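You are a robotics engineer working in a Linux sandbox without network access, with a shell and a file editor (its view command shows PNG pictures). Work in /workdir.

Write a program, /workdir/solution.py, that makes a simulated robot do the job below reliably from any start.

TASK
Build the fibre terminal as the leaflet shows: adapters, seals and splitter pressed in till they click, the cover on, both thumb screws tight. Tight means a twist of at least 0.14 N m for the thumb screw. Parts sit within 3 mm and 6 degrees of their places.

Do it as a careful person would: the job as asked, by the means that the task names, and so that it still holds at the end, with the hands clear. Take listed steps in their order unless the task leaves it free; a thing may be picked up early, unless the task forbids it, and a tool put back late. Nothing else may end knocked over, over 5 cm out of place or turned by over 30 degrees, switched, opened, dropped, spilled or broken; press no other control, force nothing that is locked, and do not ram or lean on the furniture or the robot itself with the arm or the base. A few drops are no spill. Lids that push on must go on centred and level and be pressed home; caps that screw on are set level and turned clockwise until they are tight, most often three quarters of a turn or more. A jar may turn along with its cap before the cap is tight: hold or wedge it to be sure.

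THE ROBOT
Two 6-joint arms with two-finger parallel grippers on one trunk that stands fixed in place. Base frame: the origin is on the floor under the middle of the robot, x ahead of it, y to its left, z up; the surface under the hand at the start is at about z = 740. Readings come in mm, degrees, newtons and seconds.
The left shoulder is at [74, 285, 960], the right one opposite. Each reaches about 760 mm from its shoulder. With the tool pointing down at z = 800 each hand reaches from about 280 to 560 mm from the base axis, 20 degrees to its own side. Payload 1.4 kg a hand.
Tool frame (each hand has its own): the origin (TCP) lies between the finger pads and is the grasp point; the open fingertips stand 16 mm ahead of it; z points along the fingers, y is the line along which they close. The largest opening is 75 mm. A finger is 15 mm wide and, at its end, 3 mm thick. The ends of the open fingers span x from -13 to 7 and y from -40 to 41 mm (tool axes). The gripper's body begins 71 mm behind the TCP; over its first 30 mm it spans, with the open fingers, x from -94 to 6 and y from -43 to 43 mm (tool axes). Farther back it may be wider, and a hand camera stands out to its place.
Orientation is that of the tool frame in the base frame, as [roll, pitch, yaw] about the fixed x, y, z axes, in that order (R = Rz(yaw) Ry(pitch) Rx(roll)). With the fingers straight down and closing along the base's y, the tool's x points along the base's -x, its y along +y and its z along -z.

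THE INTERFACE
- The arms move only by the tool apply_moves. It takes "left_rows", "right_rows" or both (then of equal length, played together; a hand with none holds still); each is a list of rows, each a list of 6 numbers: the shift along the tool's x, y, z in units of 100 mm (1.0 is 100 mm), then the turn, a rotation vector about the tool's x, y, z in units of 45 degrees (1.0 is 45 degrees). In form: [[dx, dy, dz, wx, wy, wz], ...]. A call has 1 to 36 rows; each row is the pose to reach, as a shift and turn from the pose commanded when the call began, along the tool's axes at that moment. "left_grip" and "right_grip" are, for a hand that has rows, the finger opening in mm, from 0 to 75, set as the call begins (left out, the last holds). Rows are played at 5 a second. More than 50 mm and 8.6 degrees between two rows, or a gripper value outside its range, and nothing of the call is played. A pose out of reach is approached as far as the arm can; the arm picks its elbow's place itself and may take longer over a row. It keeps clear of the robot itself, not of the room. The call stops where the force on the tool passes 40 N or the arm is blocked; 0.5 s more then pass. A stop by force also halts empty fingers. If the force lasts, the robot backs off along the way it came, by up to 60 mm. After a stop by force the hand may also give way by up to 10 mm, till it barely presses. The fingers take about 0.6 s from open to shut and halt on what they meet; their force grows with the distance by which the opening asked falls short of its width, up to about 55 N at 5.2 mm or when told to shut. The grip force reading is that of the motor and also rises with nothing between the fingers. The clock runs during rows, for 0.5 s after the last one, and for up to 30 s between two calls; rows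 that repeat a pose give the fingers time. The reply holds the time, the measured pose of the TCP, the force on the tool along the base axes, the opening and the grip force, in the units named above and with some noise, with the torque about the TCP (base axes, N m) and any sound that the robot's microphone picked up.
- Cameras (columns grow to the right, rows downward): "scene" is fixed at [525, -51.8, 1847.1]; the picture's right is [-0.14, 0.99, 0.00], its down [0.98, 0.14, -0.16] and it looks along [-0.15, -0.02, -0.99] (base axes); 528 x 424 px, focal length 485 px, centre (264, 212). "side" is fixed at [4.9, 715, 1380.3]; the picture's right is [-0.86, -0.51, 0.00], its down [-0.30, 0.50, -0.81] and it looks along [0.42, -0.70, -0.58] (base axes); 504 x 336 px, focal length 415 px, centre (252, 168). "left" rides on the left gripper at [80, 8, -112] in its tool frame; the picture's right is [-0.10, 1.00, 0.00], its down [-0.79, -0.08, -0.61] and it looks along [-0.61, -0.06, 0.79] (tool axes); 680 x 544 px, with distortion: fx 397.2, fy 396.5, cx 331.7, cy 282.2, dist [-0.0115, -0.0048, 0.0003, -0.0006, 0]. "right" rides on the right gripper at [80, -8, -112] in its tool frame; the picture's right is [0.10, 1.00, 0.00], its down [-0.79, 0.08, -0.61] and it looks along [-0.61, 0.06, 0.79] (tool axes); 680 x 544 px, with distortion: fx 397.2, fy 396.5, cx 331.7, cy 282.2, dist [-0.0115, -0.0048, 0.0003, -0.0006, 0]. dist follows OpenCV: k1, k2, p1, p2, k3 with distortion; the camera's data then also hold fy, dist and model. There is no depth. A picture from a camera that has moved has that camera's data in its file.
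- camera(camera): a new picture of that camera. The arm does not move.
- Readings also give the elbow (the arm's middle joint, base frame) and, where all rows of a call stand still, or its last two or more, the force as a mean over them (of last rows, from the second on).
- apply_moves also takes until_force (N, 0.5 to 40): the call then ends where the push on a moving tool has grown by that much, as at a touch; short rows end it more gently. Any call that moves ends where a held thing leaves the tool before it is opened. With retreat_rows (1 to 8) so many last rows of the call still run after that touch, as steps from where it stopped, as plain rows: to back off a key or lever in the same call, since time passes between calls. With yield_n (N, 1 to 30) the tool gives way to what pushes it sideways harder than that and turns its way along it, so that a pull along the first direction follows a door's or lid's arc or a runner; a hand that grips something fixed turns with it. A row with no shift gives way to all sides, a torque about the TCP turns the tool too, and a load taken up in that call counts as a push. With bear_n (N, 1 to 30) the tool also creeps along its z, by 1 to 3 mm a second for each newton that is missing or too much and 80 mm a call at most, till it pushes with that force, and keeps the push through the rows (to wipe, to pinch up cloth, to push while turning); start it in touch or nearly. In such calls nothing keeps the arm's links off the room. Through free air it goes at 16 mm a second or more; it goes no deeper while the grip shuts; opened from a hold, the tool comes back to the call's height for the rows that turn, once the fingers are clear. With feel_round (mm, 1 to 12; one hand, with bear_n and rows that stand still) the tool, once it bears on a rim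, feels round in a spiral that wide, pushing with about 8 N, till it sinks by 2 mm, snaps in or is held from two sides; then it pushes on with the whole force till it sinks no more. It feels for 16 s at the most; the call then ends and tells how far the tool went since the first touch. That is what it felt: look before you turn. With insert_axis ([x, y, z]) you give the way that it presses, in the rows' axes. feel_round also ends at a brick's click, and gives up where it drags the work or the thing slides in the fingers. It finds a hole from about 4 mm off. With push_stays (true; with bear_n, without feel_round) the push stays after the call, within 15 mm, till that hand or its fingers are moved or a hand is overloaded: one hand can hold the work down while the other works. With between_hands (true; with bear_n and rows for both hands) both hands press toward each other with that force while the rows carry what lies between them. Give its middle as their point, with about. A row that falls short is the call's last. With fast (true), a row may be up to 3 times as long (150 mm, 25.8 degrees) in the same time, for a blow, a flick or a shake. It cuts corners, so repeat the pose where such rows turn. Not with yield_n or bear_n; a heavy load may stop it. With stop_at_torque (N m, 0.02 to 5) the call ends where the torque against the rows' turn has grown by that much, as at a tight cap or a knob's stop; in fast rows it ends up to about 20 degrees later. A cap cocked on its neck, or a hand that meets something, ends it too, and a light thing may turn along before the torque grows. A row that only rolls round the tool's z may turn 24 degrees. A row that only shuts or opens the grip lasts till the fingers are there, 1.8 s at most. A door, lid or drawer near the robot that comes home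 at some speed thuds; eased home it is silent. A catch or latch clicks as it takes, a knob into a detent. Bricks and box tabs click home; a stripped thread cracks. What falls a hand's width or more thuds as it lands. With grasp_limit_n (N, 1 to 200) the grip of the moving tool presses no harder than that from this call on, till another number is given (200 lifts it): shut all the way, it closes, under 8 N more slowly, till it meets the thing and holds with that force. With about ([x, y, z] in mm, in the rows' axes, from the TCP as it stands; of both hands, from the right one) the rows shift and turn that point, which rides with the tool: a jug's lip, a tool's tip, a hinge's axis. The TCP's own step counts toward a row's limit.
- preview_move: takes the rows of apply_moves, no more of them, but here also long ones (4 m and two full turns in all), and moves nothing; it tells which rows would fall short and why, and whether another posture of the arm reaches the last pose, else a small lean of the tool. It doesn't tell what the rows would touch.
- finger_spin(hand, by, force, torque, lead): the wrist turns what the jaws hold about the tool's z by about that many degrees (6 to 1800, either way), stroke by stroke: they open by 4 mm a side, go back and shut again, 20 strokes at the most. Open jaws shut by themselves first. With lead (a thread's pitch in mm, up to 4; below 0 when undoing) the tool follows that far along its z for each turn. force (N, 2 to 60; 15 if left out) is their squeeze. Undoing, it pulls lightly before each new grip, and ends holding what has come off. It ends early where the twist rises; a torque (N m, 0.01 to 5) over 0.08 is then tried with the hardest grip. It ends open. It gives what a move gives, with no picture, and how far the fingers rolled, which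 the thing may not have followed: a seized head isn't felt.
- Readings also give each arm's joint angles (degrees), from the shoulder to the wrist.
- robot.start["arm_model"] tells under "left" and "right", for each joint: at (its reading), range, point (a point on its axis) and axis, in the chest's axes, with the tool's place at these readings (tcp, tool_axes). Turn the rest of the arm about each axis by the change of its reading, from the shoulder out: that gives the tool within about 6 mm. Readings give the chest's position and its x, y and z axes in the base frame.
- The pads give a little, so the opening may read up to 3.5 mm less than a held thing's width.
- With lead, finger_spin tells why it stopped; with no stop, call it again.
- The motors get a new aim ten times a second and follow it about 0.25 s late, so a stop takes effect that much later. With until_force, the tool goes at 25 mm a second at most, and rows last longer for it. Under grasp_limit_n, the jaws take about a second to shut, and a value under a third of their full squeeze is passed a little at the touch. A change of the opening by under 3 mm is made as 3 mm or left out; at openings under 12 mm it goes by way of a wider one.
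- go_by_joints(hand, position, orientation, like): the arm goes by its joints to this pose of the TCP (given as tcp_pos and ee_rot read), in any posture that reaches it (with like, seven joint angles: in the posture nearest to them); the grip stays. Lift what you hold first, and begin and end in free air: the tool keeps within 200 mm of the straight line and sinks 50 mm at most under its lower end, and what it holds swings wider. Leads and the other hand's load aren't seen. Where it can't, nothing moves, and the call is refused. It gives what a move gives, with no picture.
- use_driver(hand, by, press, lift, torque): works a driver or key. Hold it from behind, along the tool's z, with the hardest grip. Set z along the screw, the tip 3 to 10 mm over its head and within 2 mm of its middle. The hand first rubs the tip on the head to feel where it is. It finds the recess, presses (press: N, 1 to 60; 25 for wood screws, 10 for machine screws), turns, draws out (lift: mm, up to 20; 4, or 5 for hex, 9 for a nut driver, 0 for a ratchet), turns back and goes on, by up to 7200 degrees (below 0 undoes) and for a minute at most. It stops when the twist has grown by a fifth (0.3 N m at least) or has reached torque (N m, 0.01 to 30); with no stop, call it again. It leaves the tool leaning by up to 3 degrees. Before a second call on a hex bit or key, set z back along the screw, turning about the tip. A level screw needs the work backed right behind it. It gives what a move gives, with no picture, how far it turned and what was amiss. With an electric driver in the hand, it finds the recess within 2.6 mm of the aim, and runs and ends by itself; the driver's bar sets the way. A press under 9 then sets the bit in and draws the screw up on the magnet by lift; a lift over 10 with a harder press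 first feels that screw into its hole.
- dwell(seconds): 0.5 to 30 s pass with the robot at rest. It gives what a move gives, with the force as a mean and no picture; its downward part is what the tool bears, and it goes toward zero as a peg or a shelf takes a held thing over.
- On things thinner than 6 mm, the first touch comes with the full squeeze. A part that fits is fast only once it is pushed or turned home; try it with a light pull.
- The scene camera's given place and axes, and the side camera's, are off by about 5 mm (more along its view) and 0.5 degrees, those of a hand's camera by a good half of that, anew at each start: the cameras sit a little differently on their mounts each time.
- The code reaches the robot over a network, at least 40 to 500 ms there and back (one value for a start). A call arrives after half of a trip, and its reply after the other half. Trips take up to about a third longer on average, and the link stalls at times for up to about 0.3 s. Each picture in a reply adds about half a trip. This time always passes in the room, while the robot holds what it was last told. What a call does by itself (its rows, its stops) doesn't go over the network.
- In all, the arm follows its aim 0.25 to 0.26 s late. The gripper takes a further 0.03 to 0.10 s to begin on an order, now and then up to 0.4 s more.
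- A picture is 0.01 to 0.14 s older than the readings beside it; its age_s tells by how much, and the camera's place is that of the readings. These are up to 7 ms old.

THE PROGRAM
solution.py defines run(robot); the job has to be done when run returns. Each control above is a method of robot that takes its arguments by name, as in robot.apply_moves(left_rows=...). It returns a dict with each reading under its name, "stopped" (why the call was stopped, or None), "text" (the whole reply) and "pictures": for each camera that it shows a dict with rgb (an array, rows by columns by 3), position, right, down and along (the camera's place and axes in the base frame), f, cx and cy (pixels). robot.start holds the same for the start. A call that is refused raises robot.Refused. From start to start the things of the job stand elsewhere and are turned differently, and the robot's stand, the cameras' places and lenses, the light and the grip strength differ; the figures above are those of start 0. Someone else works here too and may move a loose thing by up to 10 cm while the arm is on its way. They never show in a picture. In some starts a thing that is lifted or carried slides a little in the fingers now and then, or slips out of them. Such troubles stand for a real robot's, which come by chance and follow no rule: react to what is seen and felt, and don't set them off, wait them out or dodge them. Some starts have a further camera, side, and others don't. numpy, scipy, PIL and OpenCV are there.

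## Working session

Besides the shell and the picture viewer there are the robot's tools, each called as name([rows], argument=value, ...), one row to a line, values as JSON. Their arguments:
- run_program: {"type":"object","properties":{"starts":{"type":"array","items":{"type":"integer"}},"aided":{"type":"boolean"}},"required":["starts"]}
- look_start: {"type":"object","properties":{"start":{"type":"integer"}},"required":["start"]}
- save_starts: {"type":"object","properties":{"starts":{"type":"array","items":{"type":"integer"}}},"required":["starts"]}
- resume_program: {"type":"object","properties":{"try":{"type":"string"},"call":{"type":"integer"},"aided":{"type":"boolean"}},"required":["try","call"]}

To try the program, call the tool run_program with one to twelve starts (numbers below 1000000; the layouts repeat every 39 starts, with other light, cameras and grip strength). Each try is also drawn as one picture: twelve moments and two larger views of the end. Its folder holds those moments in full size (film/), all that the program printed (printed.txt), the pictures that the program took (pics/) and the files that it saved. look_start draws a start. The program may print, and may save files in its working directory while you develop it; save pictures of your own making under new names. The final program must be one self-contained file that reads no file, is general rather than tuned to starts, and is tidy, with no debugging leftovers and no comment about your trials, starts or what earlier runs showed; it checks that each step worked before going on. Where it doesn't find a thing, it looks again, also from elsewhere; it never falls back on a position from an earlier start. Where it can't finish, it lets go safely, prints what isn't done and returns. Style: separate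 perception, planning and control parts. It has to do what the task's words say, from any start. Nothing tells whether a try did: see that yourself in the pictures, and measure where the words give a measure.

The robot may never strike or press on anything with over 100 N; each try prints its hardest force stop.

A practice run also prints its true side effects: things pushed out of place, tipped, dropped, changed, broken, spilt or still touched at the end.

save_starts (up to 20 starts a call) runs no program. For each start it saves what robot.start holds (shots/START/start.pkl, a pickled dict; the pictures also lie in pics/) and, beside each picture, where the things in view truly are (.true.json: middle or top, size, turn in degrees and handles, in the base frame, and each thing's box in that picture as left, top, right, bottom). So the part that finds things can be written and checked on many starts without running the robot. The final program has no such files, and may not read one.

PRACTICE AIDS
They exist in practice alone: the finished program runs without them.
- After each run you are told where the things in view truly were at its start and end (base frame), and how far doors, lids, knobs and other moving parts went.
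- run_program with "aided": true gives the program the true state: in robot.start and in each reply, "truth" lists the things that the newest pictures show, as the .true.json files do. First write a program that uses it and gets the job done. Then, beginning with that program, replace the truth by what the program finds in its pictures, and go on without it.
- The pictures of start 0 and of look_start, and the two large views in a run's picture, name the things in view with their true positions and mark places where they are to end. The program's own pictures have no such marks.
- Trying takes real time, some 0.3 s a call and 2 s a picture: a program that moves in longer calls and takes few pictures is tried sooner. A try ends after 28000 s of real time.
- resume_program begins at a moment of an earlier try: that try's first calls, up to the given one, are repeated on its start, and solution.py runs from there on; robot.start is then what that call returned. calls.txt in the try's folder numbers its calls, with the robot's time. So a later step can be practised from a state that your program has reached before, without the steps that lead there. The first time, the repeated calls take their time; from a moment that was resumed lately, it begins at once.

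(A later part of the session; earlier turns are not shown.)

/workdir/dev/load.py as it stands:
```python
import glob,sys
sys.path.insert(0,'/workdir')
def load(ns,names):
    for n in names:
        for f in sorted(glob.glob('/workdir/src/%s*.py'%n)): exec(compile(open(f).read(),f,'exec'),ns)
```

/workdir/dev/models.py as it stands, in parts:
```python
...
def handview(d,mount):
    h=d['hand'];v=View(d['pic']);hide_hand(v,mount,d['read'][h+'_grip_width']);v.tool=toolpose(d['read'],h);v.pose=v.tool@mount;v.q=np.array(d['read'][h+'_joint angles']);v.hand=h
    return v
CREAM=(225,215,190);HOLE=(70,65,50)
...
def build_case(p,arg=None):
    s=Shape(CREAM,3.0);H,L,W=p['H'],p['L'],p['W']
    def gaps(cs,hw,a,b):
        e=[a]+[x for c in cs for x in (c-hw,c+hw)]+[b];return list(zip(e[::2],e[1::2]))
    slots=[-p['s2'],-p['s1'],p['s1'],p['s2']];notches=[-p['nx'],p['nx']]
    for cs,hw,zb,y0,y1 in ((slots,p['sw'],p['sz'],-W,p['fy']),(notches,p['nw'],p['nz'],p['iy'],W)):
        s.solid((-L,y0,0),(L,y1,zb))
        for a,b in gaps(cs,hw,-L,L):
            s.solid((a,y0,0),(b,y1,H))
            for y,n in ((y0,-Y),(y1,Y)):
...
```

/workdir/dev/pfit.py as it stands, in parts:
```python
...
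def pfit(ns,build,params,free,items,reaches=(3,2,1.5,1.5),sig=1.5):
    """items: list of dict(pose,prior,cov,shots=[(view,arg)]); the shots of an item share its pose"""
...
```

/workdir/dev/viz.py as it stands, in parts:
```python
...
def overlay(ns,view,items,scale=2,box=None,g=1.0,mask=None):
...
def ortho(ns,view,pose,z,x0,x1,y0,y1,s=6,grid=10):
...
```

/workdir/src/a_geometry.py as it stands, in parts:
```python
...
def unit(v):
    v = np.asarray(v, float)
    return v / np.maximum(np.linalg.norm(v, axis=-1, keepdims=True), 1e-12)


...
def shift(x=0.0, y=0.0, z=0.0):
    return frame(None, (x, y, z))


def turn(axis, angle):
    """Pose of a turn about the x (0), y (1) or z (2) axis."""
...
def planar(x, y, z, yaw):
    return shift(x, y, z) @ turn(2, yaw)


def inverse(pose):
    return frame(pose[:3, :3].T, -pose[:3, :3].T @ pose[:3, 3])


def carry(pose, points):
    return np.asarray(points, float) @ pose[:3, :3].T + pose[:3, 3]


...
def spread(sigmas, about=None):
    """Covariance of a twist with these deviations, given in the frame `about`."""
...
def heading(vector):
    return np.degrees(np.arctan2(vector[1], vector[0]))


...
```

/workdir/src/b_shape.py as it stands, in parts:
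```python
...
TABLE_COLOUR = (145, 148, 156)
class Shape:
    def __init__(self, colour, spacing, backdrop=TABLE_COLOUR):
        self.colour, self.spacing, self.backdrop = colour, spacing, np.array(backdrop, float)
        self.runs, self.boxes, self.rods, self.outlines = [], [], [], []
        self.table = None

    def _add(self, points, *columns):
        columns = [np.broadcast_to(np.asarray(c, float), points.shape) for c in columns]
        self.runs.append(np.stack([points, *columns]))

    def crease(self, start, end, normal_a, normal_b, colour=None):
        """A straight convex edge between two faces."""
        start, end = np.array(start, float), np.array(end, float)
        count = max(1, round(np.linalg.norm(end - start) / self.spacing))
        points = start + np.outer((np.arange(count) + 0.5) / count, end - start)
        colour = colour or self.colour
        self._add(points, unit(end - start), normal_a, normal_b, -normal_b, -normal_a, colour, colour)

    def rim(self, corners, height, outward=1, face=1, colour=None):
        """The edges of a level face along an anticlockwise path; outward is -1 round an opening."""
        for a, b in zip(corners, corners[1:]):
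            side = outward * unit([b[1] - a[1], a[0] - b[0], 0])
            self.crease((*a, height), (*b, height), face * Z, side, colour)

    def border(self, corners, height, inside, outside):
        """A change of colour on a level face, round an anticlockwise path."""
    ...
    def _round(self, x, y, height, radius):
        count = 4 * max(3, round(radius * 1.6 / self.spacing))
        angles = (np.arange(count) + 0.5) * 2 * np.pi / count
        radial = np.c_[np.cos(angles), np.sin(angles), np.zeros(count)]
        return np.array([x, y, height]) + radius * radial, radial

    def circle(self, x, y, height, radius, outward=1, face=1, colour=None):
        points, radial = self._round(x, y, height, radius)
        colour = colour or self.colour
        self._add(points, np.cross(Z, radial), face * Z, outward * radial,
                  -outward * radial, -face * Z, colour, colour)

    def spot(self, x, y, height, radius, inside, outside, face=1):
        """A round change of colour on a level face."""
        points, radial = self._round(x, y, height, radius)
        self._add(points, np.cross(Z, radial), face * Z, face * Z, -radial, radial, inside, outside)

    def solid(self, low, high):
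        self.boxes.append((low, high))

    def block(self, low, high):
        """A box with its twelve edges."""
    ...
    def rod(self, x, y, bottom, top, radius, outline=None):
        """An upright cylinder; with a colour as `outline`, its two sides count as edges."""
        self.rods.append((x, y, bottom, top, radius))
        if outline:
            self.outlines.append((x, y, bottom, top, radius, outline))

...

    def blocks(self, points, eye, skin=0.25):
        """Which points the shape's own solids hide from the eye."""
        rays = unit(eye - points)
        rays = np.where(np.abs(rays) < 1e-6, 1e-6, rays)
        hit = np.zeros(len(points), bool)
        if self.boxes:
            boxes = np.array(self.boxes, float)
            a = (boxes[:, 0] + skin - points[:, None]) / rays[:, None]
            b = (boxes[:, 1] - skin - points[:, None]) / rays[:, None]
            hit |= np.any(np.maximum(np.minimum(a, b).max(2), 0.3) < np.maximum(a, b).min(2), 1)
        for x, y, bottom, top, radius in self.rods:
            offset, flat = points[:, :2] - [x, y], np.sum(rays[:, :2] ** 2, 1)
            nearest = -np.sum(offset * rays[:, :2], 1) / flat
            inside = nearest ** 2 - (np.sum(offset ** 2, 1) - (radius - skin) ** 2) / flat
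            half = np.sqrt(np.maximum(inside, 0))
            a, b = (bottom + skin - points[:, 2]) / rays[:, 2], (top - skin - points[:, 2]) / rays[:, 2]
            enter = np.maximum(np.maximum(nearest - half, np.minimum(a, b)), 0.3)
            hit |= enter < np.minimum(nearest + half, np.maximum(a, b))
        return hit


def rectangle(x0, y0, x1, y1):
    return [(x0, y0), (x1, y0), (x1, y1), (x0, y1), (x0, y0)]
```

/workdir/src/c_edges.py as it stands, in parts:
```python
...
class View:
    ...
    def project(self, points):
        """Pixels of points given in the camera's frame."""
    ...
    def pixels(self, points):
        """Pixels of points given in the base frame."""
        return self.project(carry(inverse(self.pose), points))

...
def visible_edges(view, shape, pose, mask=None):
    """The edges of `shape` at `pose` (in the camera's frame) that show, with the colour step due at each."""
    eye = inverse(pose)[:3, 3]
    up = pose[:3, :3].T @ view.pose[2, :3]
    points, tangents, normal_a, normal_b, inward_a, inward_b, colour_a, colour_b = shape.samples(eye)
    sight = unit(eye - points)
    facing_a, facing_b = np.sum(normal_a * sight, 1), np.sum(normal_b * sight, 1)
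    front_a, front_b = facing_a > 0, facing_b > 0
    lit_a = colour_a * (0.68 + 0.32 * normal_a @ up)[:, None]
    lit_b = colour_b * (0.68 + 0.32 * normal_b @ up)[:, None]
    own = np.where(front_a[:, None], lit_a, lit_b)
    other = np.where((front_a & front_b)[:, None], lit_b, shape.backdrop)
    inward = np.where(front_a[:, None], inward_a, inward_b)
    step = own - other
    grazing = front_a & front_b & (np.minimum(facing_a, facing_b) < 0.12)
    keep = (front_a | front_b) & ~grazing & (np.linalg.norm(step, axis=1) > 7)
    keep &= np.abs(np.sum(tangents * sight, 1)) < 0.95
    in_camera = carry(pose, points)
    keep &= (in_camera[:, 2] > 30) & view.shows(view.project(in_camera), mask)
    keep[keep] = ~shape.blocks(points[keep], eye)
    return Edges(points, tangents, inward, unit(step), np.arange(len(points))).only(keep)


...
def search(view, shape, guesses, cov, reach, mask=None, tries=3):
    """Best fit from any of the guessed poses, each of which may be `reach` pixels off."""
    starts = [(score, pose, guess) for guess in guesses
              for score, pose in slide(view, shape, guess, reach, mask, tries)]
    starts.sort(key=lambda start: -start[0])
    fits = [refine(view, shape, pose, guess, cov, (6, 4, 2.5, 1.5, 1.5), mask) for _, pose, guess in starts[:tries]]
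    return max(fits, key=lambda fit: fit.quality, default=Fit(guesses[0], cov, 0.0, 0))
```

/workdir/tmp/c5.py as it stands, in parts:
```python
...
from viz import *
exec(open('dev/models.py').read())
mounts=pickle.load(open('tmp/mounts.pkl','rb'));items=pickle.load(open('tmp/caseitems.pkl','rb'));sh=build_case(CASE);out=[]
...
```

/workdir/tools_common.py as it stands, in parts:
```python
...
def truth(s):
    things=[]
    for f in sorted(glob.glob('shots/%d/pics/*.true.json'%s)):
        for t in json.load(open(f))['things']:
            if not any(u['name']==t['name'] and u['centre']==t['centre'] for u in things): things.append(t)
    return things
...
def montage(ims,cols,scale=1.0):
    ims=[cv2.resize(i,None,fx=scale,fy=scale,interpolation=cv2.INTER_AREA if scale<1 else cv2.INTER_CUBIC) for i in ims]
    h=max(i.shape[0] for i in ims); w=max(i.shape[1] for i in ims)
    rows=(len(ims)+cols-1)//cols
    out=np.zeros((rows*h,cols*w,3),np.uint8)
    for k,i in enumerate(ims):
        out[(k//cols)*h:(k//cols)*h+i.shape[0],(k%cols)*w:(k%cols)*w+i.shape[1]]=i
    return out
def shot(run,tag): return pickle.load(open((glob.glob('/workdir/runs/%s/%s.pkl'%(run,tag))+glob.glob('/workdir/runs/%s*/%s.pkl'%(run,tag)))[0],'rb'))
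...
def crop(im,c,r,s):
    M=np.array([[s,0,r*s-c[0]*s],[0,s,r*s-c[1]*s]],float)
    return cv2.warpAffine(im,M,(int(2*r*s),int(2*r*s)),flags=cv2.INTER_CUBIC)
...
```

View /workdir/tmp/a.png

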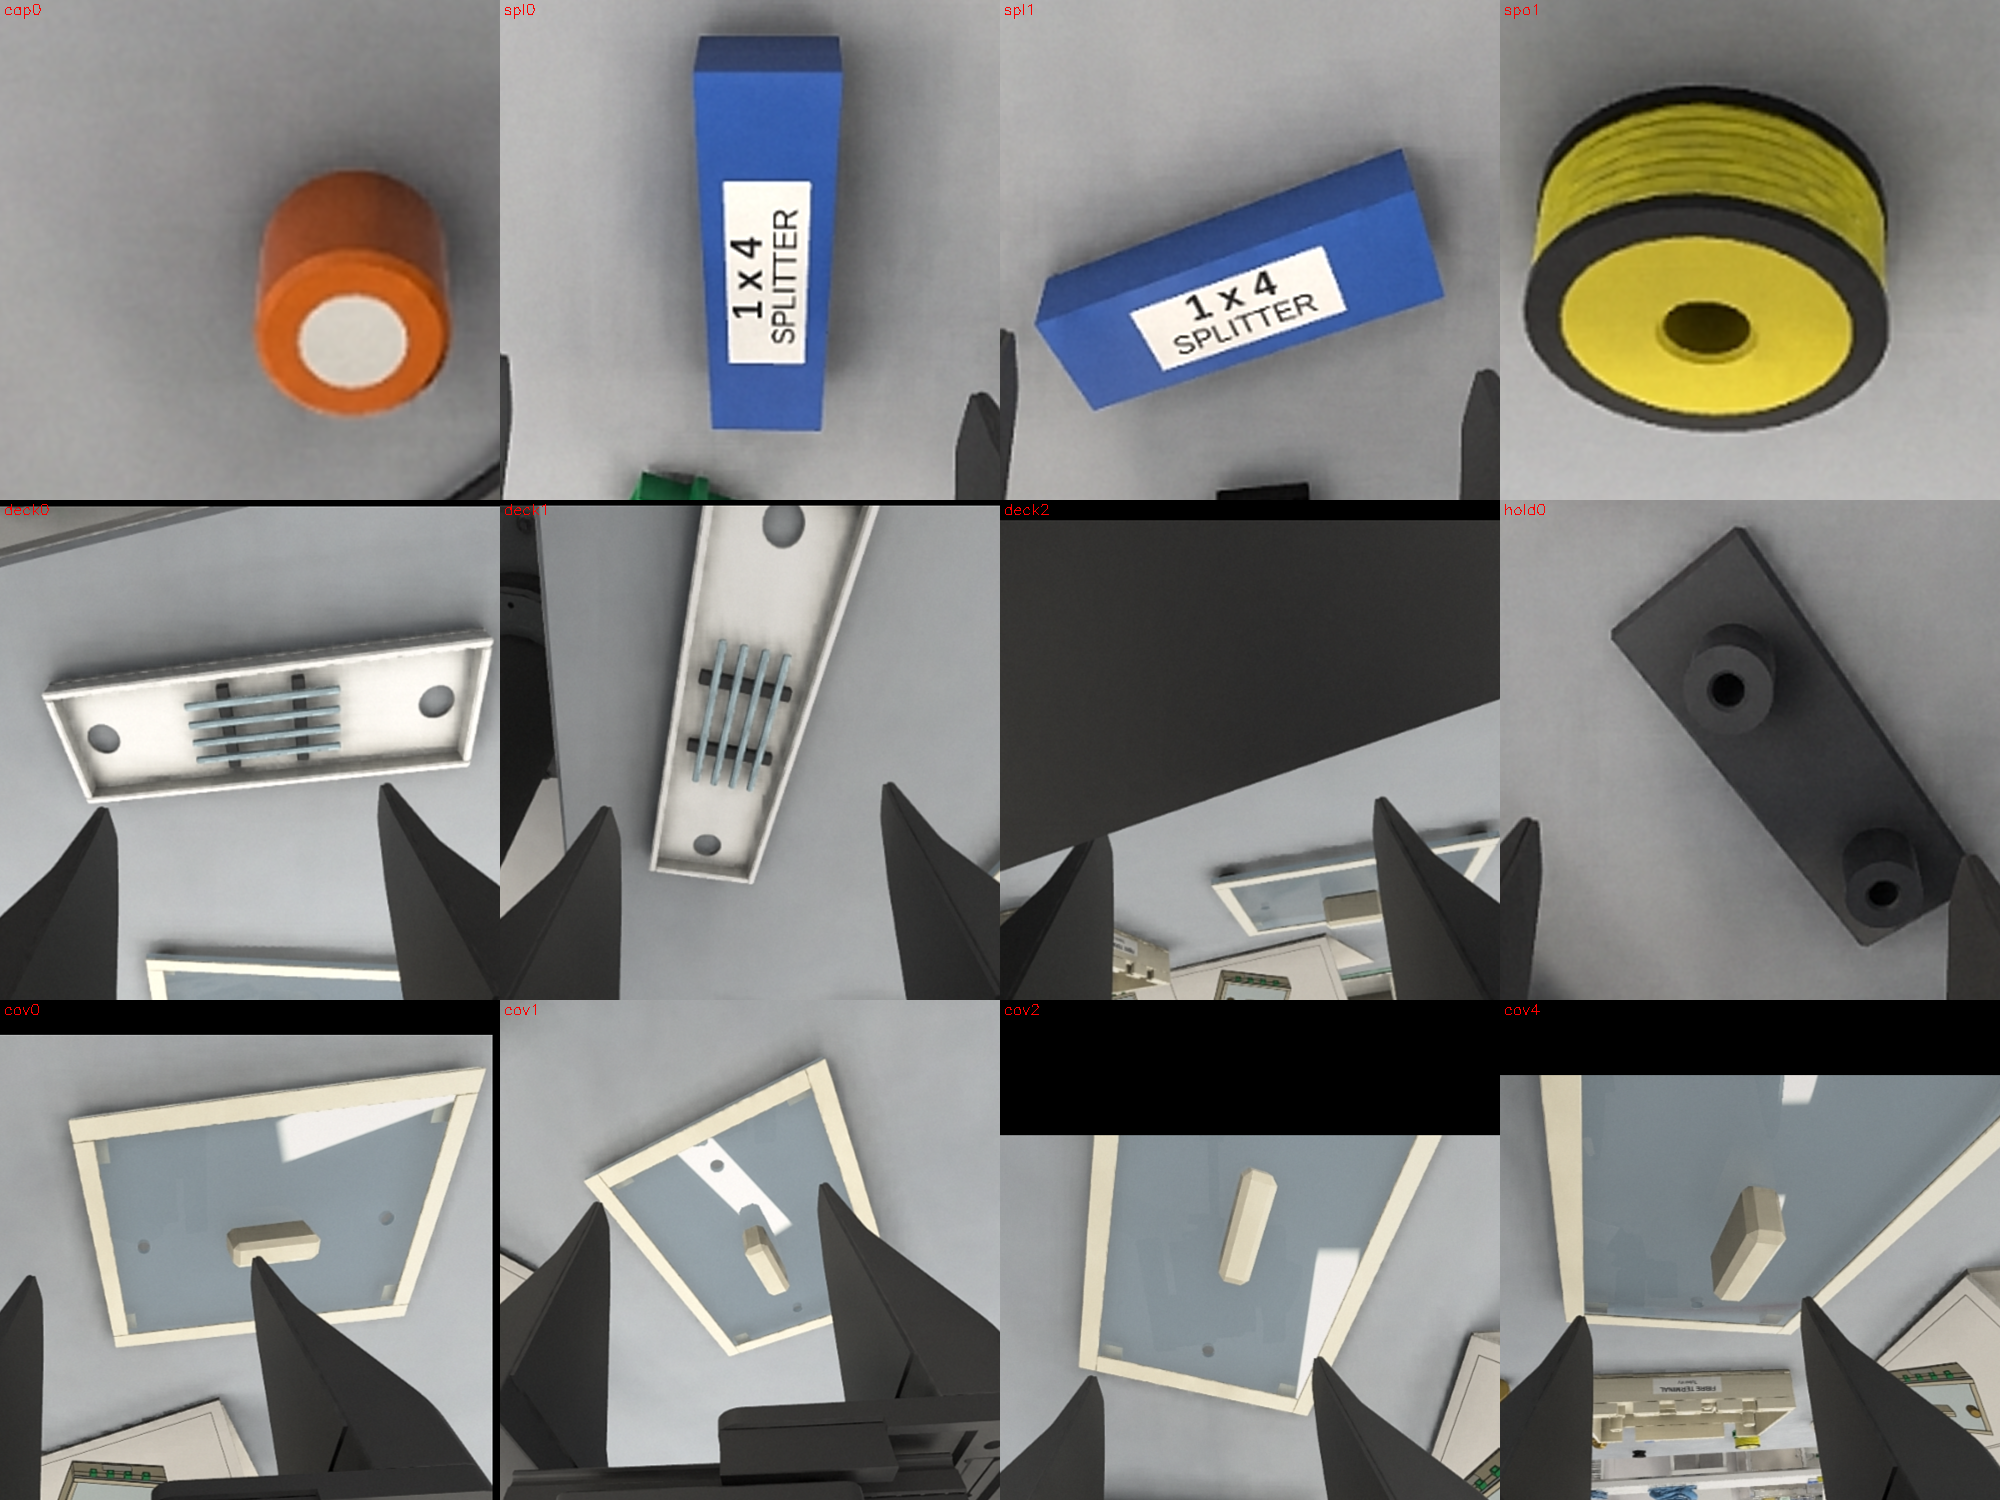

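```bash
cd /workdir; python - <<'E'
s=open('src/b_shape.py').read()
s=s.replace('''    def __init__(self, colour, spacing, backdrop=TABLE_COLOUR):
        self.colour, self.spacing, self.backdrop = colour, spacing, np.array(backdrop, float)
''','''    """With by_hue, only changes of hue count; with hollow, edges before the shape's own inside count too."""

    def __init__(self, colour, spacing, backdrop=TABLE_COLOUR, by_hue=False, hollow=False):
        self.colour, self.spacing, self.backdrop = colour, spacing, np.array(backdrop, float)
        self.by_hue, self.hollow = by_hue, hollow
''')
s=s.replace('''    def blocks(self, points, eye, skin=0.25):
        """Which points the shape's own solids hide from the eye."""
        rays = unit(eye - points)
''','''    def blocks(self, points, rays, skin=0.25):
        """Which rays from these points run into the shape's own solids."""
''')
open('src/b_shape.py','w').write(s)
s=open('src/c_edges.py').read()
s=s.replace('''    step = own - other
''','''    step = own - other
    if shape.by_hue:
        step -= step.mean(1, keepdims=True)
''')
s=s.replace('''    keep[keep] = ~shape.blocks(points[keep], eye)
''','''    keep[keep] = ~shape.blocks(points[keep], sight[keep])
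    if not shape.hollow:
        outline = keep & (front_a != front_b)
        keep[outline] = ~shape.blocks(points[outline], -sight[outline])
''')
open('src/c_edges.py','w').write(s)
s=open('dev/models.py').read()
s=s.replace("s=Shape(CREAM,3.0);H","s=Shape(CREAM,3.0,hollow=True);H")
s+='''
GREEN=(45,165,90);BLUE=(55,95,185);ORANGE=(220,100,25);YELLOW=(215,200,45);BRASS=(150,115,45);BLACK=(42,42,42);WHITE=(228,226,224);PANE=(125,143,158)
ADA=dict(w=6.5,l=13.5,h=9.4,fw=11,ft=1.5,fh=9.4,fb=0)
def build_ada(p,a=None):
    s=Shape(GREEN,1.0,by_hue=True)
    s.block((-p['w'],-p['l'],0),(p['w'],p['l'],p['h']))
    s.block((-p['fw'],-p['ft'],p['fb']),(-p['w'],p['ft'],p['fh']));s.block((p['w'],-p['ft'],p['fb']),(p['fw'],p['ft'],p['fh']))
    return s
SEAL=dict(w=11,t=6.5,ti=2.2,h=16,c=1.0,dz=7,dr=4.5,cw=7)
def build_seal(p,a=None):
    s=Shape(BLACK,1.0)
    s.block((-p['w'],p['ti'],p['c']),(p['w'],p['t'],p['h']));s.block((-p['w'],-p['t'],p['c']),(p['w'],-p['ti'],p['h']))
    s.solid((-p['cw'],-3,1),(p['cw'],3,p['h']))
    for sd in (-1,1):
        pts,rad=s._round(0,0,0,p['dr']);rad=rad[:,[0,2,1]];pts=np.array([0,sd*p['t'],p['dz']])+p['dr']*rad
        s._add(pts,np.cross(Y,rad),sd*Y,sd*Y,-rad,rad,(70,70,70),BLACK)
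    return s
SCREW=dict(hr=10.5,h0=4,h1=16,cr=5.5,c0=0,sr=2,s0=-13.5,ch=0.7)
def build_screw(p,a=None):
    s=Shape(BRASS,1.0,by_hue=True)
    s.rod(0,0,p['h0']+0.7,p['h1']-0.7,p['hr'],BRASS);s.rod(0,0,p['c0']+0.5,p['h0'],p['cr'],BRASS);s.rod(0,0,p['s0']+0.5,0,p['sr'],BRASS)
    s.circle(0,0,p['h1']-0.3,p['hr']-0.3);s.circle(0,0,p['h0']+0.3,p['hr']-0.3,face=-1);s.circle(0,0,p['c0']+0.2,p['cr']-0.2,face=-1)
    s.circle(0,0,p['s0'],p['sr']-0.4,face=-1)
    return s
SPL=dict(l=35,w=11,h=16,ll=17,lw=7)
def build_spl(p,a=None):
    s=Shape(BLUE,2.0,by_hue=True);s.block((-p['l'],-p['w'],0),(p['l'],p['w'],p['h']))
    s.border(rectangle(-p['ll'],-p['lw'],p['ll'],p['lw']),p['h'],WHITE,BLUE);return s
CAP=dict(r=10,h=18,wr=5.6,c=0.5,b=0.5)
def build_cap(p,a=None):
    s=Shape(ORANGE,1.2,by_hue=True);s.rod(0,0,1,p['h']-1,p['r'],ORANGE);s.circle(0,0,p['h']-p['c'],p['r']-0.3);s.circle(0,0,p['b'],p['r']-0.3,face=-1)
    s.spot(0,0,p['h'],p['wr'],WHITE,ORANGE);return s
SPOOL=dict(r=21.5,h=18,yr=17,hr=4.6,b=0,f=2)
def build_spool(p,a=None):
    s=Shape((60,60,60),2.0);s.rod(0,0,0,p['h'],p['r']);s.circle(0,0,p['h'],p['r']);s.circle(0,0,p['b'],p['r'],face=-1)
    s.spot(0,0,p['h'],p['yr'],YELLOW,(70,70,70));s.spot(0,0,p['h'],p['hr'],(70,65,10),YELLOW);return s
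DECK=dict(l=82,w=26,h=12,t=2.5,hx=68,hy=0,hr=6.7,fz=2.5,b=0)
def build_deck(p,a=None):
    s=Shape(WHITE,3.0,hollow=True);l,w,t=p['l'],p['w'],p['t']
    s.rim(rectangle(-l,-w,l,w),p['h']);s.rim(rectangle(-l+t,-w+t,l-t,w-t),p['h'],-1)
    for sd in (-1,1):
        a,b=sorted((sd*l,sd*(l-t)));s.solid((a,-w,0),(b,w,p['h']));a,b=sorted((sd*w,sd*(w-t)));s.solid((-l,a,0),(l,b,p['h']))
        for sy in (-1,1): s.crease((sd*l,sy*w,0),(sd*l,sy*w,p['h']),sd*X,sy*Y)
        s.spacing=1.5;s.spot(sd*p['hx'],p['hy'],p['fz'],p['hr'],(140,140,145),WHITE);s.spacing=3.0
    return s
COVER=dict(l=95,w=70,h=13,ix=85,iy0=-60,iy1=60,gl=19,gw=4,gh=35,hx=68,hr=3)
def build_cover(p,a=None):
    s=Shape((240,230,205),4.0,hollow=True);l,w=p['l'],p['w']
    s.rim(rectangle(-l,-w,l,w),p['h']);s.border(rectangle(-p['ix'],p['iy0'],p['ix'],p['iy1']),p['h'],PANE,(240,230,205))
    s.spacing=2.0;s.rim(rectangle(-p['gl'],-p['gw'],p['gl'],p['gw']),p['gh']);s.solid((-p['gl'],-p['gw'],p['h']),(p['gl'],p['gw'],p['gh']))
    for sd in (-1,1): s.spot(sd*p['hx'],0,p['h'],p['hr'],(105,115,125),PANE)
    return s
HOLD=dict(l=45,w=16,h=3,bx=28,br=8,bh=19,hr=2.8)
def build_hold(p,a=None):
    s=Shape((62,62,66),2.0);s.block((-p['l'],-p['w'],0),(p['l'],p['w'],p['h']))
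    for sd in (-1,1):
        s.rod(sd*p['bx'],0,p['h'],p['bh'],p['br'],(62,62,66));s.circle(sd*p['bx'],0,p['bh'],p['br']);s.spot(sd*p['bx'],0,p['bh'],p['hr'],(20,20,20),(62,62,66))
    return s
PARTS={'flanged adapter':(build_ada,ADA),'cable seal':(build_seal,SEAL),'thumb screw':(build_screw,SCREW),'splitter cassette':(build_spl,SPL),'desiccant capsule':(build_cap,CAP),'slack spool':(build_spool,SPOOL),'splice deck':(build_deck,DECK),'terminal cover':(build_cover,COVER),'screw holder':(build_hold,HOLD)}
def truth_poses(t):
    x,y,z=t['centre'];n=t['name']
    if n=='cable seal': return [planar(x,y,746.5,t['yaw'])@turn(0,a)@shift(z=-8) for a in (90,-90)]
    if n=='thumb screw': return [planar(x,y,750.5,t['yaw']+b)@turn(0,90)@shift(z=-1) for b in (0,90,180,270)]
    return [planar(x,y,740,t['yaw'])]
'''
open('dev/models.py','w').write(s)
E
cat > tmp/p1.py <<'E'
import sys,time; sys.path.insert(0,'/workdir/dev')
from load import load; load(globals(),['a_','b_','c_'])
from viz import *
from pfit import pfit
exec(open('dev/models.py').read())
mounts=pickle.load(open('tmp/mounts.pkl','rb'));A=[o for o in pickle.load(open('tmp/armdata.pkl','rb')) if o['quality']>0.75]
TAGS={'flanged adapter':'ada','cable seal':'seal','thumb screw':'scr','splitter cassette':'spl','desiccant capsule':'cap','slack spool':'spo','splice deck':'deck','terminal cover':'cov','screw holder':'hold'}
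def collect(name,maxd=260,n=50):
    build,P=PARTS[name];sh=build(P);items=[];cands=[]
    for o in A:
        cam=o['true']@mounts[o['s'],o['h']]
        for t in truth(o['s']):
            if t['name']==name:
                c=carry(inverse(cam),t['centre'])
                if c[2]>0 and abs(c[0]/c[2])<0.75 and -0.65<c[1]/c[2]<0.1 and np.linalg.norm(c)<maxd: cands.append((np.linalg.norm(c),o,t,cam))
    cands.sort(key=lambda c:c[0])
    for _,o,t,cam in cands[:n]:
        v=handview(shot('009_start%d'%o['s'],'case_%s_%d'%(o['h'],o['k'])),mounts[o['s'],o['h']]);v.pose=cam;fs=[]
        for k,C in enumerate(truth_poses(t)):
            cov=spread([1,1,0.7,0.3,0.3,1.5],inverse(C)@shift(*C[:3,3]));G=inverse(cam)@C
            f=search(v,sh,[G],cov,4,tries=1);fs.append((f.quality,k,f,G,cov))
        q,k,f,G,cov=max(fs,key=lambda f:f[0]);items.append(dict(shots=[(v,None)],pose=f.pose,prior=G,cov=cov,q=q,k=k,s=o['s'],alt=sorted(x[0] for x in fs),t=t))
    for fn in sorted(glob.glob('runs/006_start0/%s[0-9].pkl'%TAGS[name])):
        d=pickle.load(open(fn,'rb'));v=handview(d,mounts[0,d['hand']]);ts=[t for t in d['truth'] if t['name']==name]
        if not ts: continue
        t=min(ts,key=lambda t:np.linalg.norm(v.pixels(np.array(t['centre']))-[332,200]));fs=[]
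        for k,C in enumerate(truth_poses(t)):
            cov=spread([6,6,5,3,3,3],inverse(C)@shift(*C[:3,3]));G=inverse(v.pose)@C
            f=search(v,sh,[G@inverse(C)@shift(*C[:3,3])@turn(2,a)@shift(z=dz)@shift(*-C[:3,3])@C for a in (-4,0,4) for dz in (-6,0,6)],cov,30,tries=4);fs.append((f.quality,k,f,G,cov))
        q,k,f,G,cov=max(fs,key=lambda f:f[0]);items.append(dict(shots=[(v,None)],pose=f.pose,prior=G,cov=cov,q=q,k=k,s=0,alt=sorted(x[0] for x in fs),t=t))
    return items
def show(items,sh,r=45,sc=4):
    ims=[]
    for it in items:
        v=it['shots'][0][0];c=v.project(carry(it['pose'],[0,0,6]));im=overlay(globals(),v,[(sh,it['pose'])],sc,None,0.6)
        ims.append(crop(im,c*sc,r*sc,1))
    return ims
if __name__=='__main__':
  ims=[];R={}
  for name,fix in (('flanged adapter',[]),('cable seal',['cw']),('thumb screw',['ch','h0']),('desiccant capsule',[]),('slack spool',['f']),('splitter cassette',[])):
    build,P=PARTS[name];items=collect(name);print(name,len(items),np.round([it['q'] for it in items],2))
    if name in ('cable seal','thumb screw'): print([(it['k'],round(it['alt'][-1]-it['alt'][-2],2)) for it in items])
    items=[it for it in items if it['q']>0.45]
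    R[name]=P=pfit(globals(),build,P,[k for k in P if k not in fix],items,(2,2,1.5,1.5),1.5)
    r=90 if 'spl' in name else 60 if 'spool' in name else 45
    ims+=show([items[0],items[-1],items[-2]],build(P),r,180/r)
  cv2.imwrite('tmp/a.png',montage(ims,6,0.9))
E
time python tmp/p1.py
```

```text
flanged adapter 13 [0.79 0.82 0.8  0.73 0.69 0.79 0.78 0.86 0.78 0.87 0.85 0.74 0.83]
reach 2 quality 0.793 mad 0.293 step 0.55
reach 2 quality 0.846 mad 0.215 step 0.05
reach 1.5 quality 0.851 mad 0.206 step 0.03
reach 1.5 quality 0.850 mad 0.196 step 0.01
w=6.54(0.02) l=13.72(0.03) h=9.18(0.08) fw=10.76(0.04) ft=1.42(0.03) fh=8.80(0.10) fb=0.13(0.14)
cable seal 23 [0.59 0.66 0.58 0.73 0.59 0.66 0.62 0.65 0.66 0.71 0.66 0.62 0.6  0.73
 0.61 0.63 0.62 0.67 0.74 0.8  0.72 0.77 0.63]
[(0, 0.02), (0, 0.06), (0, 0.13), (1, 0.0), (0, 0.05), (0, 0.05), (0, 0.01), (1, 0.0), (0, 0.02), (0, 0.05), (0, 0.03), (1, 0.03), (1, 0.0), (0, 0.06), (1, 0.04), (1, 0.02), (0, 0.04), (0, 0.03), (0, 0.04), (0, 0.04), (0, 0.04), (0, 0.06), (0, 0.01)]
reach 2 quality 0.661 mad 0.297 step 0.45
reach 2 quality 0.734 mad 0.248 step 0.34
reach 1.5 quality 0.779 mad 0.225 step 0.13
reach 1.5 quality 0.788 mad 0.210 step 0.08
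w=10.99(0.02) t=6.53(0.03) ti=1.89(0.04) h=16.06(0.25) c=0.09(0.25) dz=7.59(0.25) dr=5.00(0.02)
thumb screw 18 [0.43 0.62 0.58 0.58 0.62 0.57 0.56 0.63 0.47 0.58 0.69 0.49 0.54 0.62
 0.66 0.76 0.59 0.61]
[(0, 0.22), (0, 0.32), (0, 0.37), (0, 0.29), (0, 0.41), (0, 0.37), (0, 0.3), (0, 0.37), (0, 0.22), (0, 0.32), (0, 0.4), (0, 0.22), (0, 0.24), (0, 0.23), (0, 0.29), (0, 0.46), (0, 0.16), (0, 0.11)]
reach 2 quality 0.589 mad 0.608 step 0.43
reach 2 quality 0.630 mad 0.570 step 0.23
reach 1.5 quality 0.657 mad 0.535 step 0.12
reach 1.5 quality 0.665 mad 0.538 step 0.10
hr=11.04(0.03) h1=15.68(0.05) cr=5.35(0.05) c0=-0.89(0.06) sr=2.17(0.02) s0=-13.60(0.09)
desiccant capsule 4 [0.86 0.83 0.89 0.81]
reach 2 quality 0.844 mad 0.215 step 2.20
reach 2 quality 0.878 mad 0.255 step 2.20
reach 1.5 quality 0.764 mad 0.292 step 1.56
reach 1.5 quality 0.896 mad 0.253 step 1.56
r=10.00(0.05) h=20.70(0.74) wr=5.50(0.04) c=1.09(0.10) b=0.50(1.50)
slack spool 2 [0.46 0.81]
reach 2 quality 0.632 mad 0.463 step 0.84
reach 2 quality 0.855 mad 0.135 step 0.15
reach 1.5 quality 0.891 mad 0.065 step 0.02
reach 1.5 quality 0.892 mad 0.066 step 0.03
r=22.40(0.11) h=18.90(0.81) yr=17.92(0.09) hr=4.84(0.12) b=0.91(0.89)
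splitter cassette 2 [0.88 0.88]
reach 2 quality 0.877 mad 0.188 step 1.04
reach 2 quality 0.980 mad 0.081 step 0.01
reach 1.5 quality 0.981 mad 0.079 step 0.01
reach 1.5 quality 0.981 mad 0.082 step 0.01
l=34.95(0.63) w=10.99(0.20) h=15.02(0.32) ll=18.06(0.33) lw=7.05(0.14)
real	0m11.781s
user	0m11.407s
sys	0m0.614s
```

View /workdir/tmp/a.png

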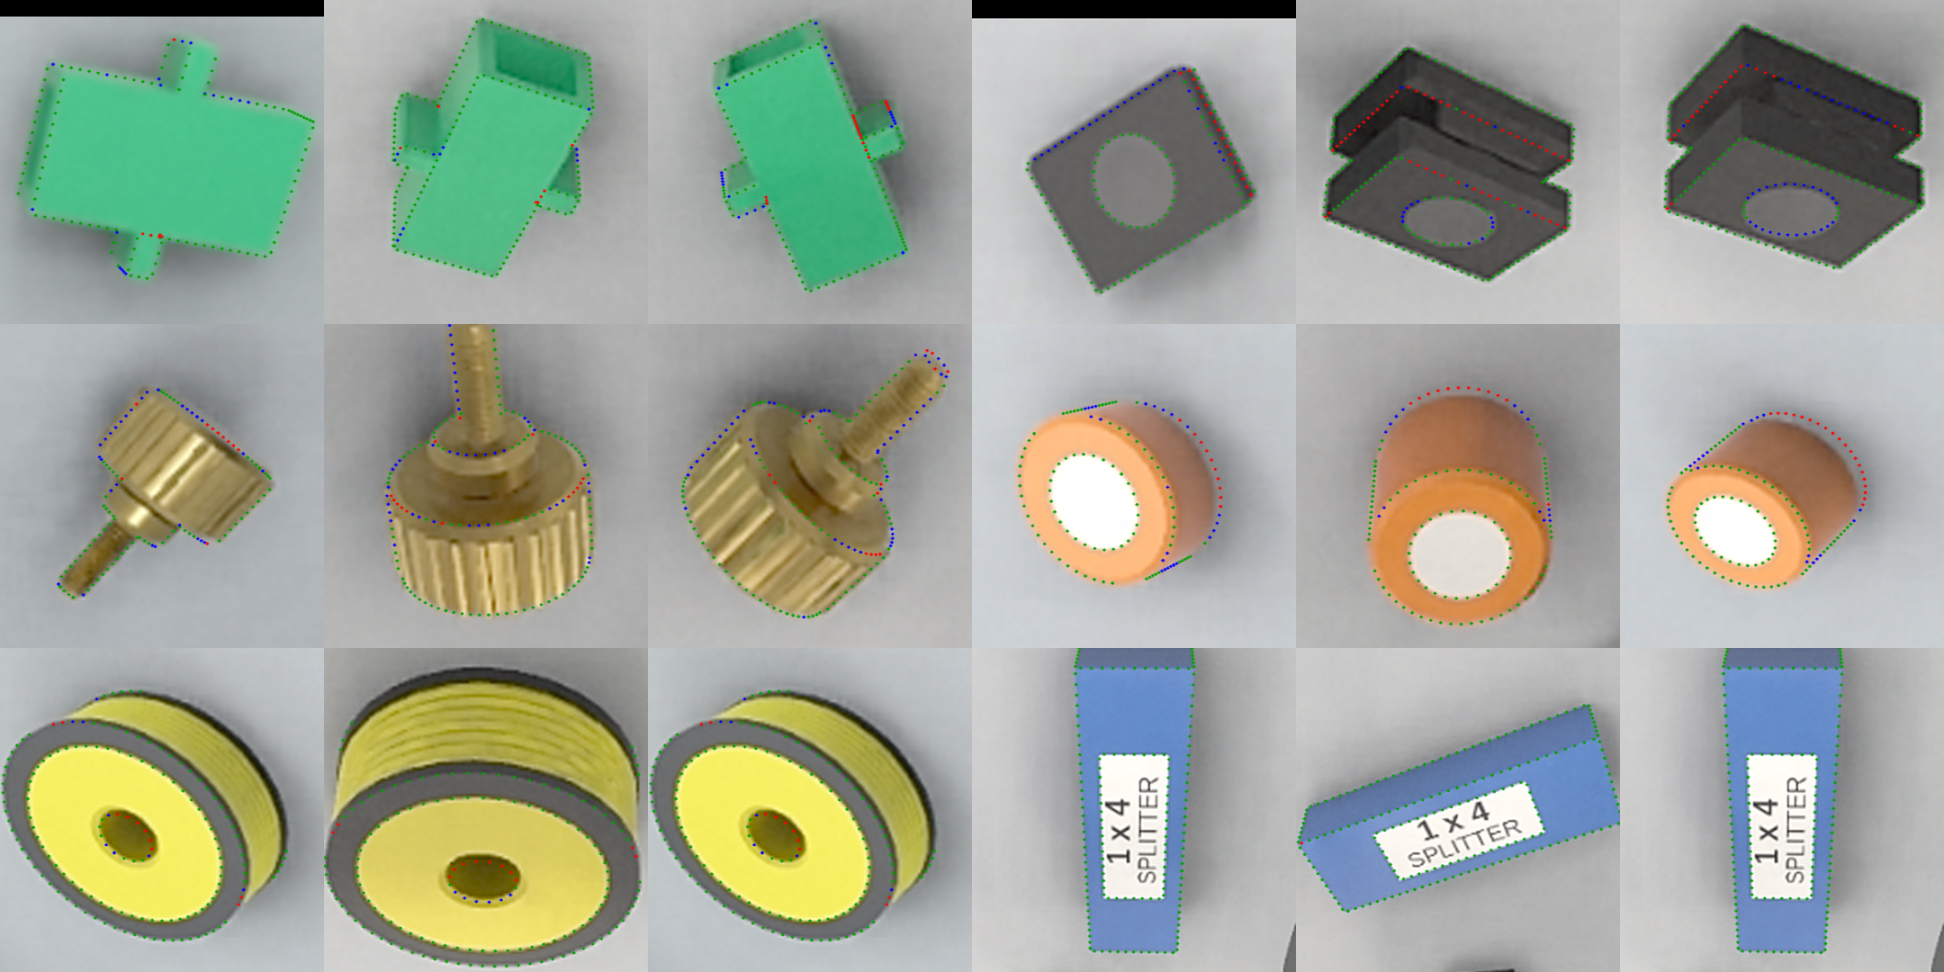

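```bash
cd /workdir; cat > tmp/p2.py <<'E'
exec(open('tmp/p1.py').read().split("if __name__")[0])
items=collect('thumb screw');ims=[]
for it in (items[-3],items[0]):
    v=it['shots'][0][0];T=it['pose'];eye=inverse(T)[:3,3];a=heading(eye)
    ims.append(ortho(globals(),v,T@turn(2,a+90)@turn(0,90),0,-15,15,-17,19,16,2))
items=collect('cable seal')
for it in (items[-7],items[-5],items[-1]):
    v=it['shots'][0][0];T=it['pose'];print(it['k']);v.rgb=255*np.clip(v.rgb/80,0,1)
    sx=np.sign(inverse(T)[0,3])
    ims.append(ortho(globals(),v,T@turn(2,90*sx)@turn(0,90),11,-12,12,-5,21,20,2))
cv2.imwrite('tmp/a.png',montage(ims,3))
E
python tmp/p2.py
```

```text
0
0
0
```

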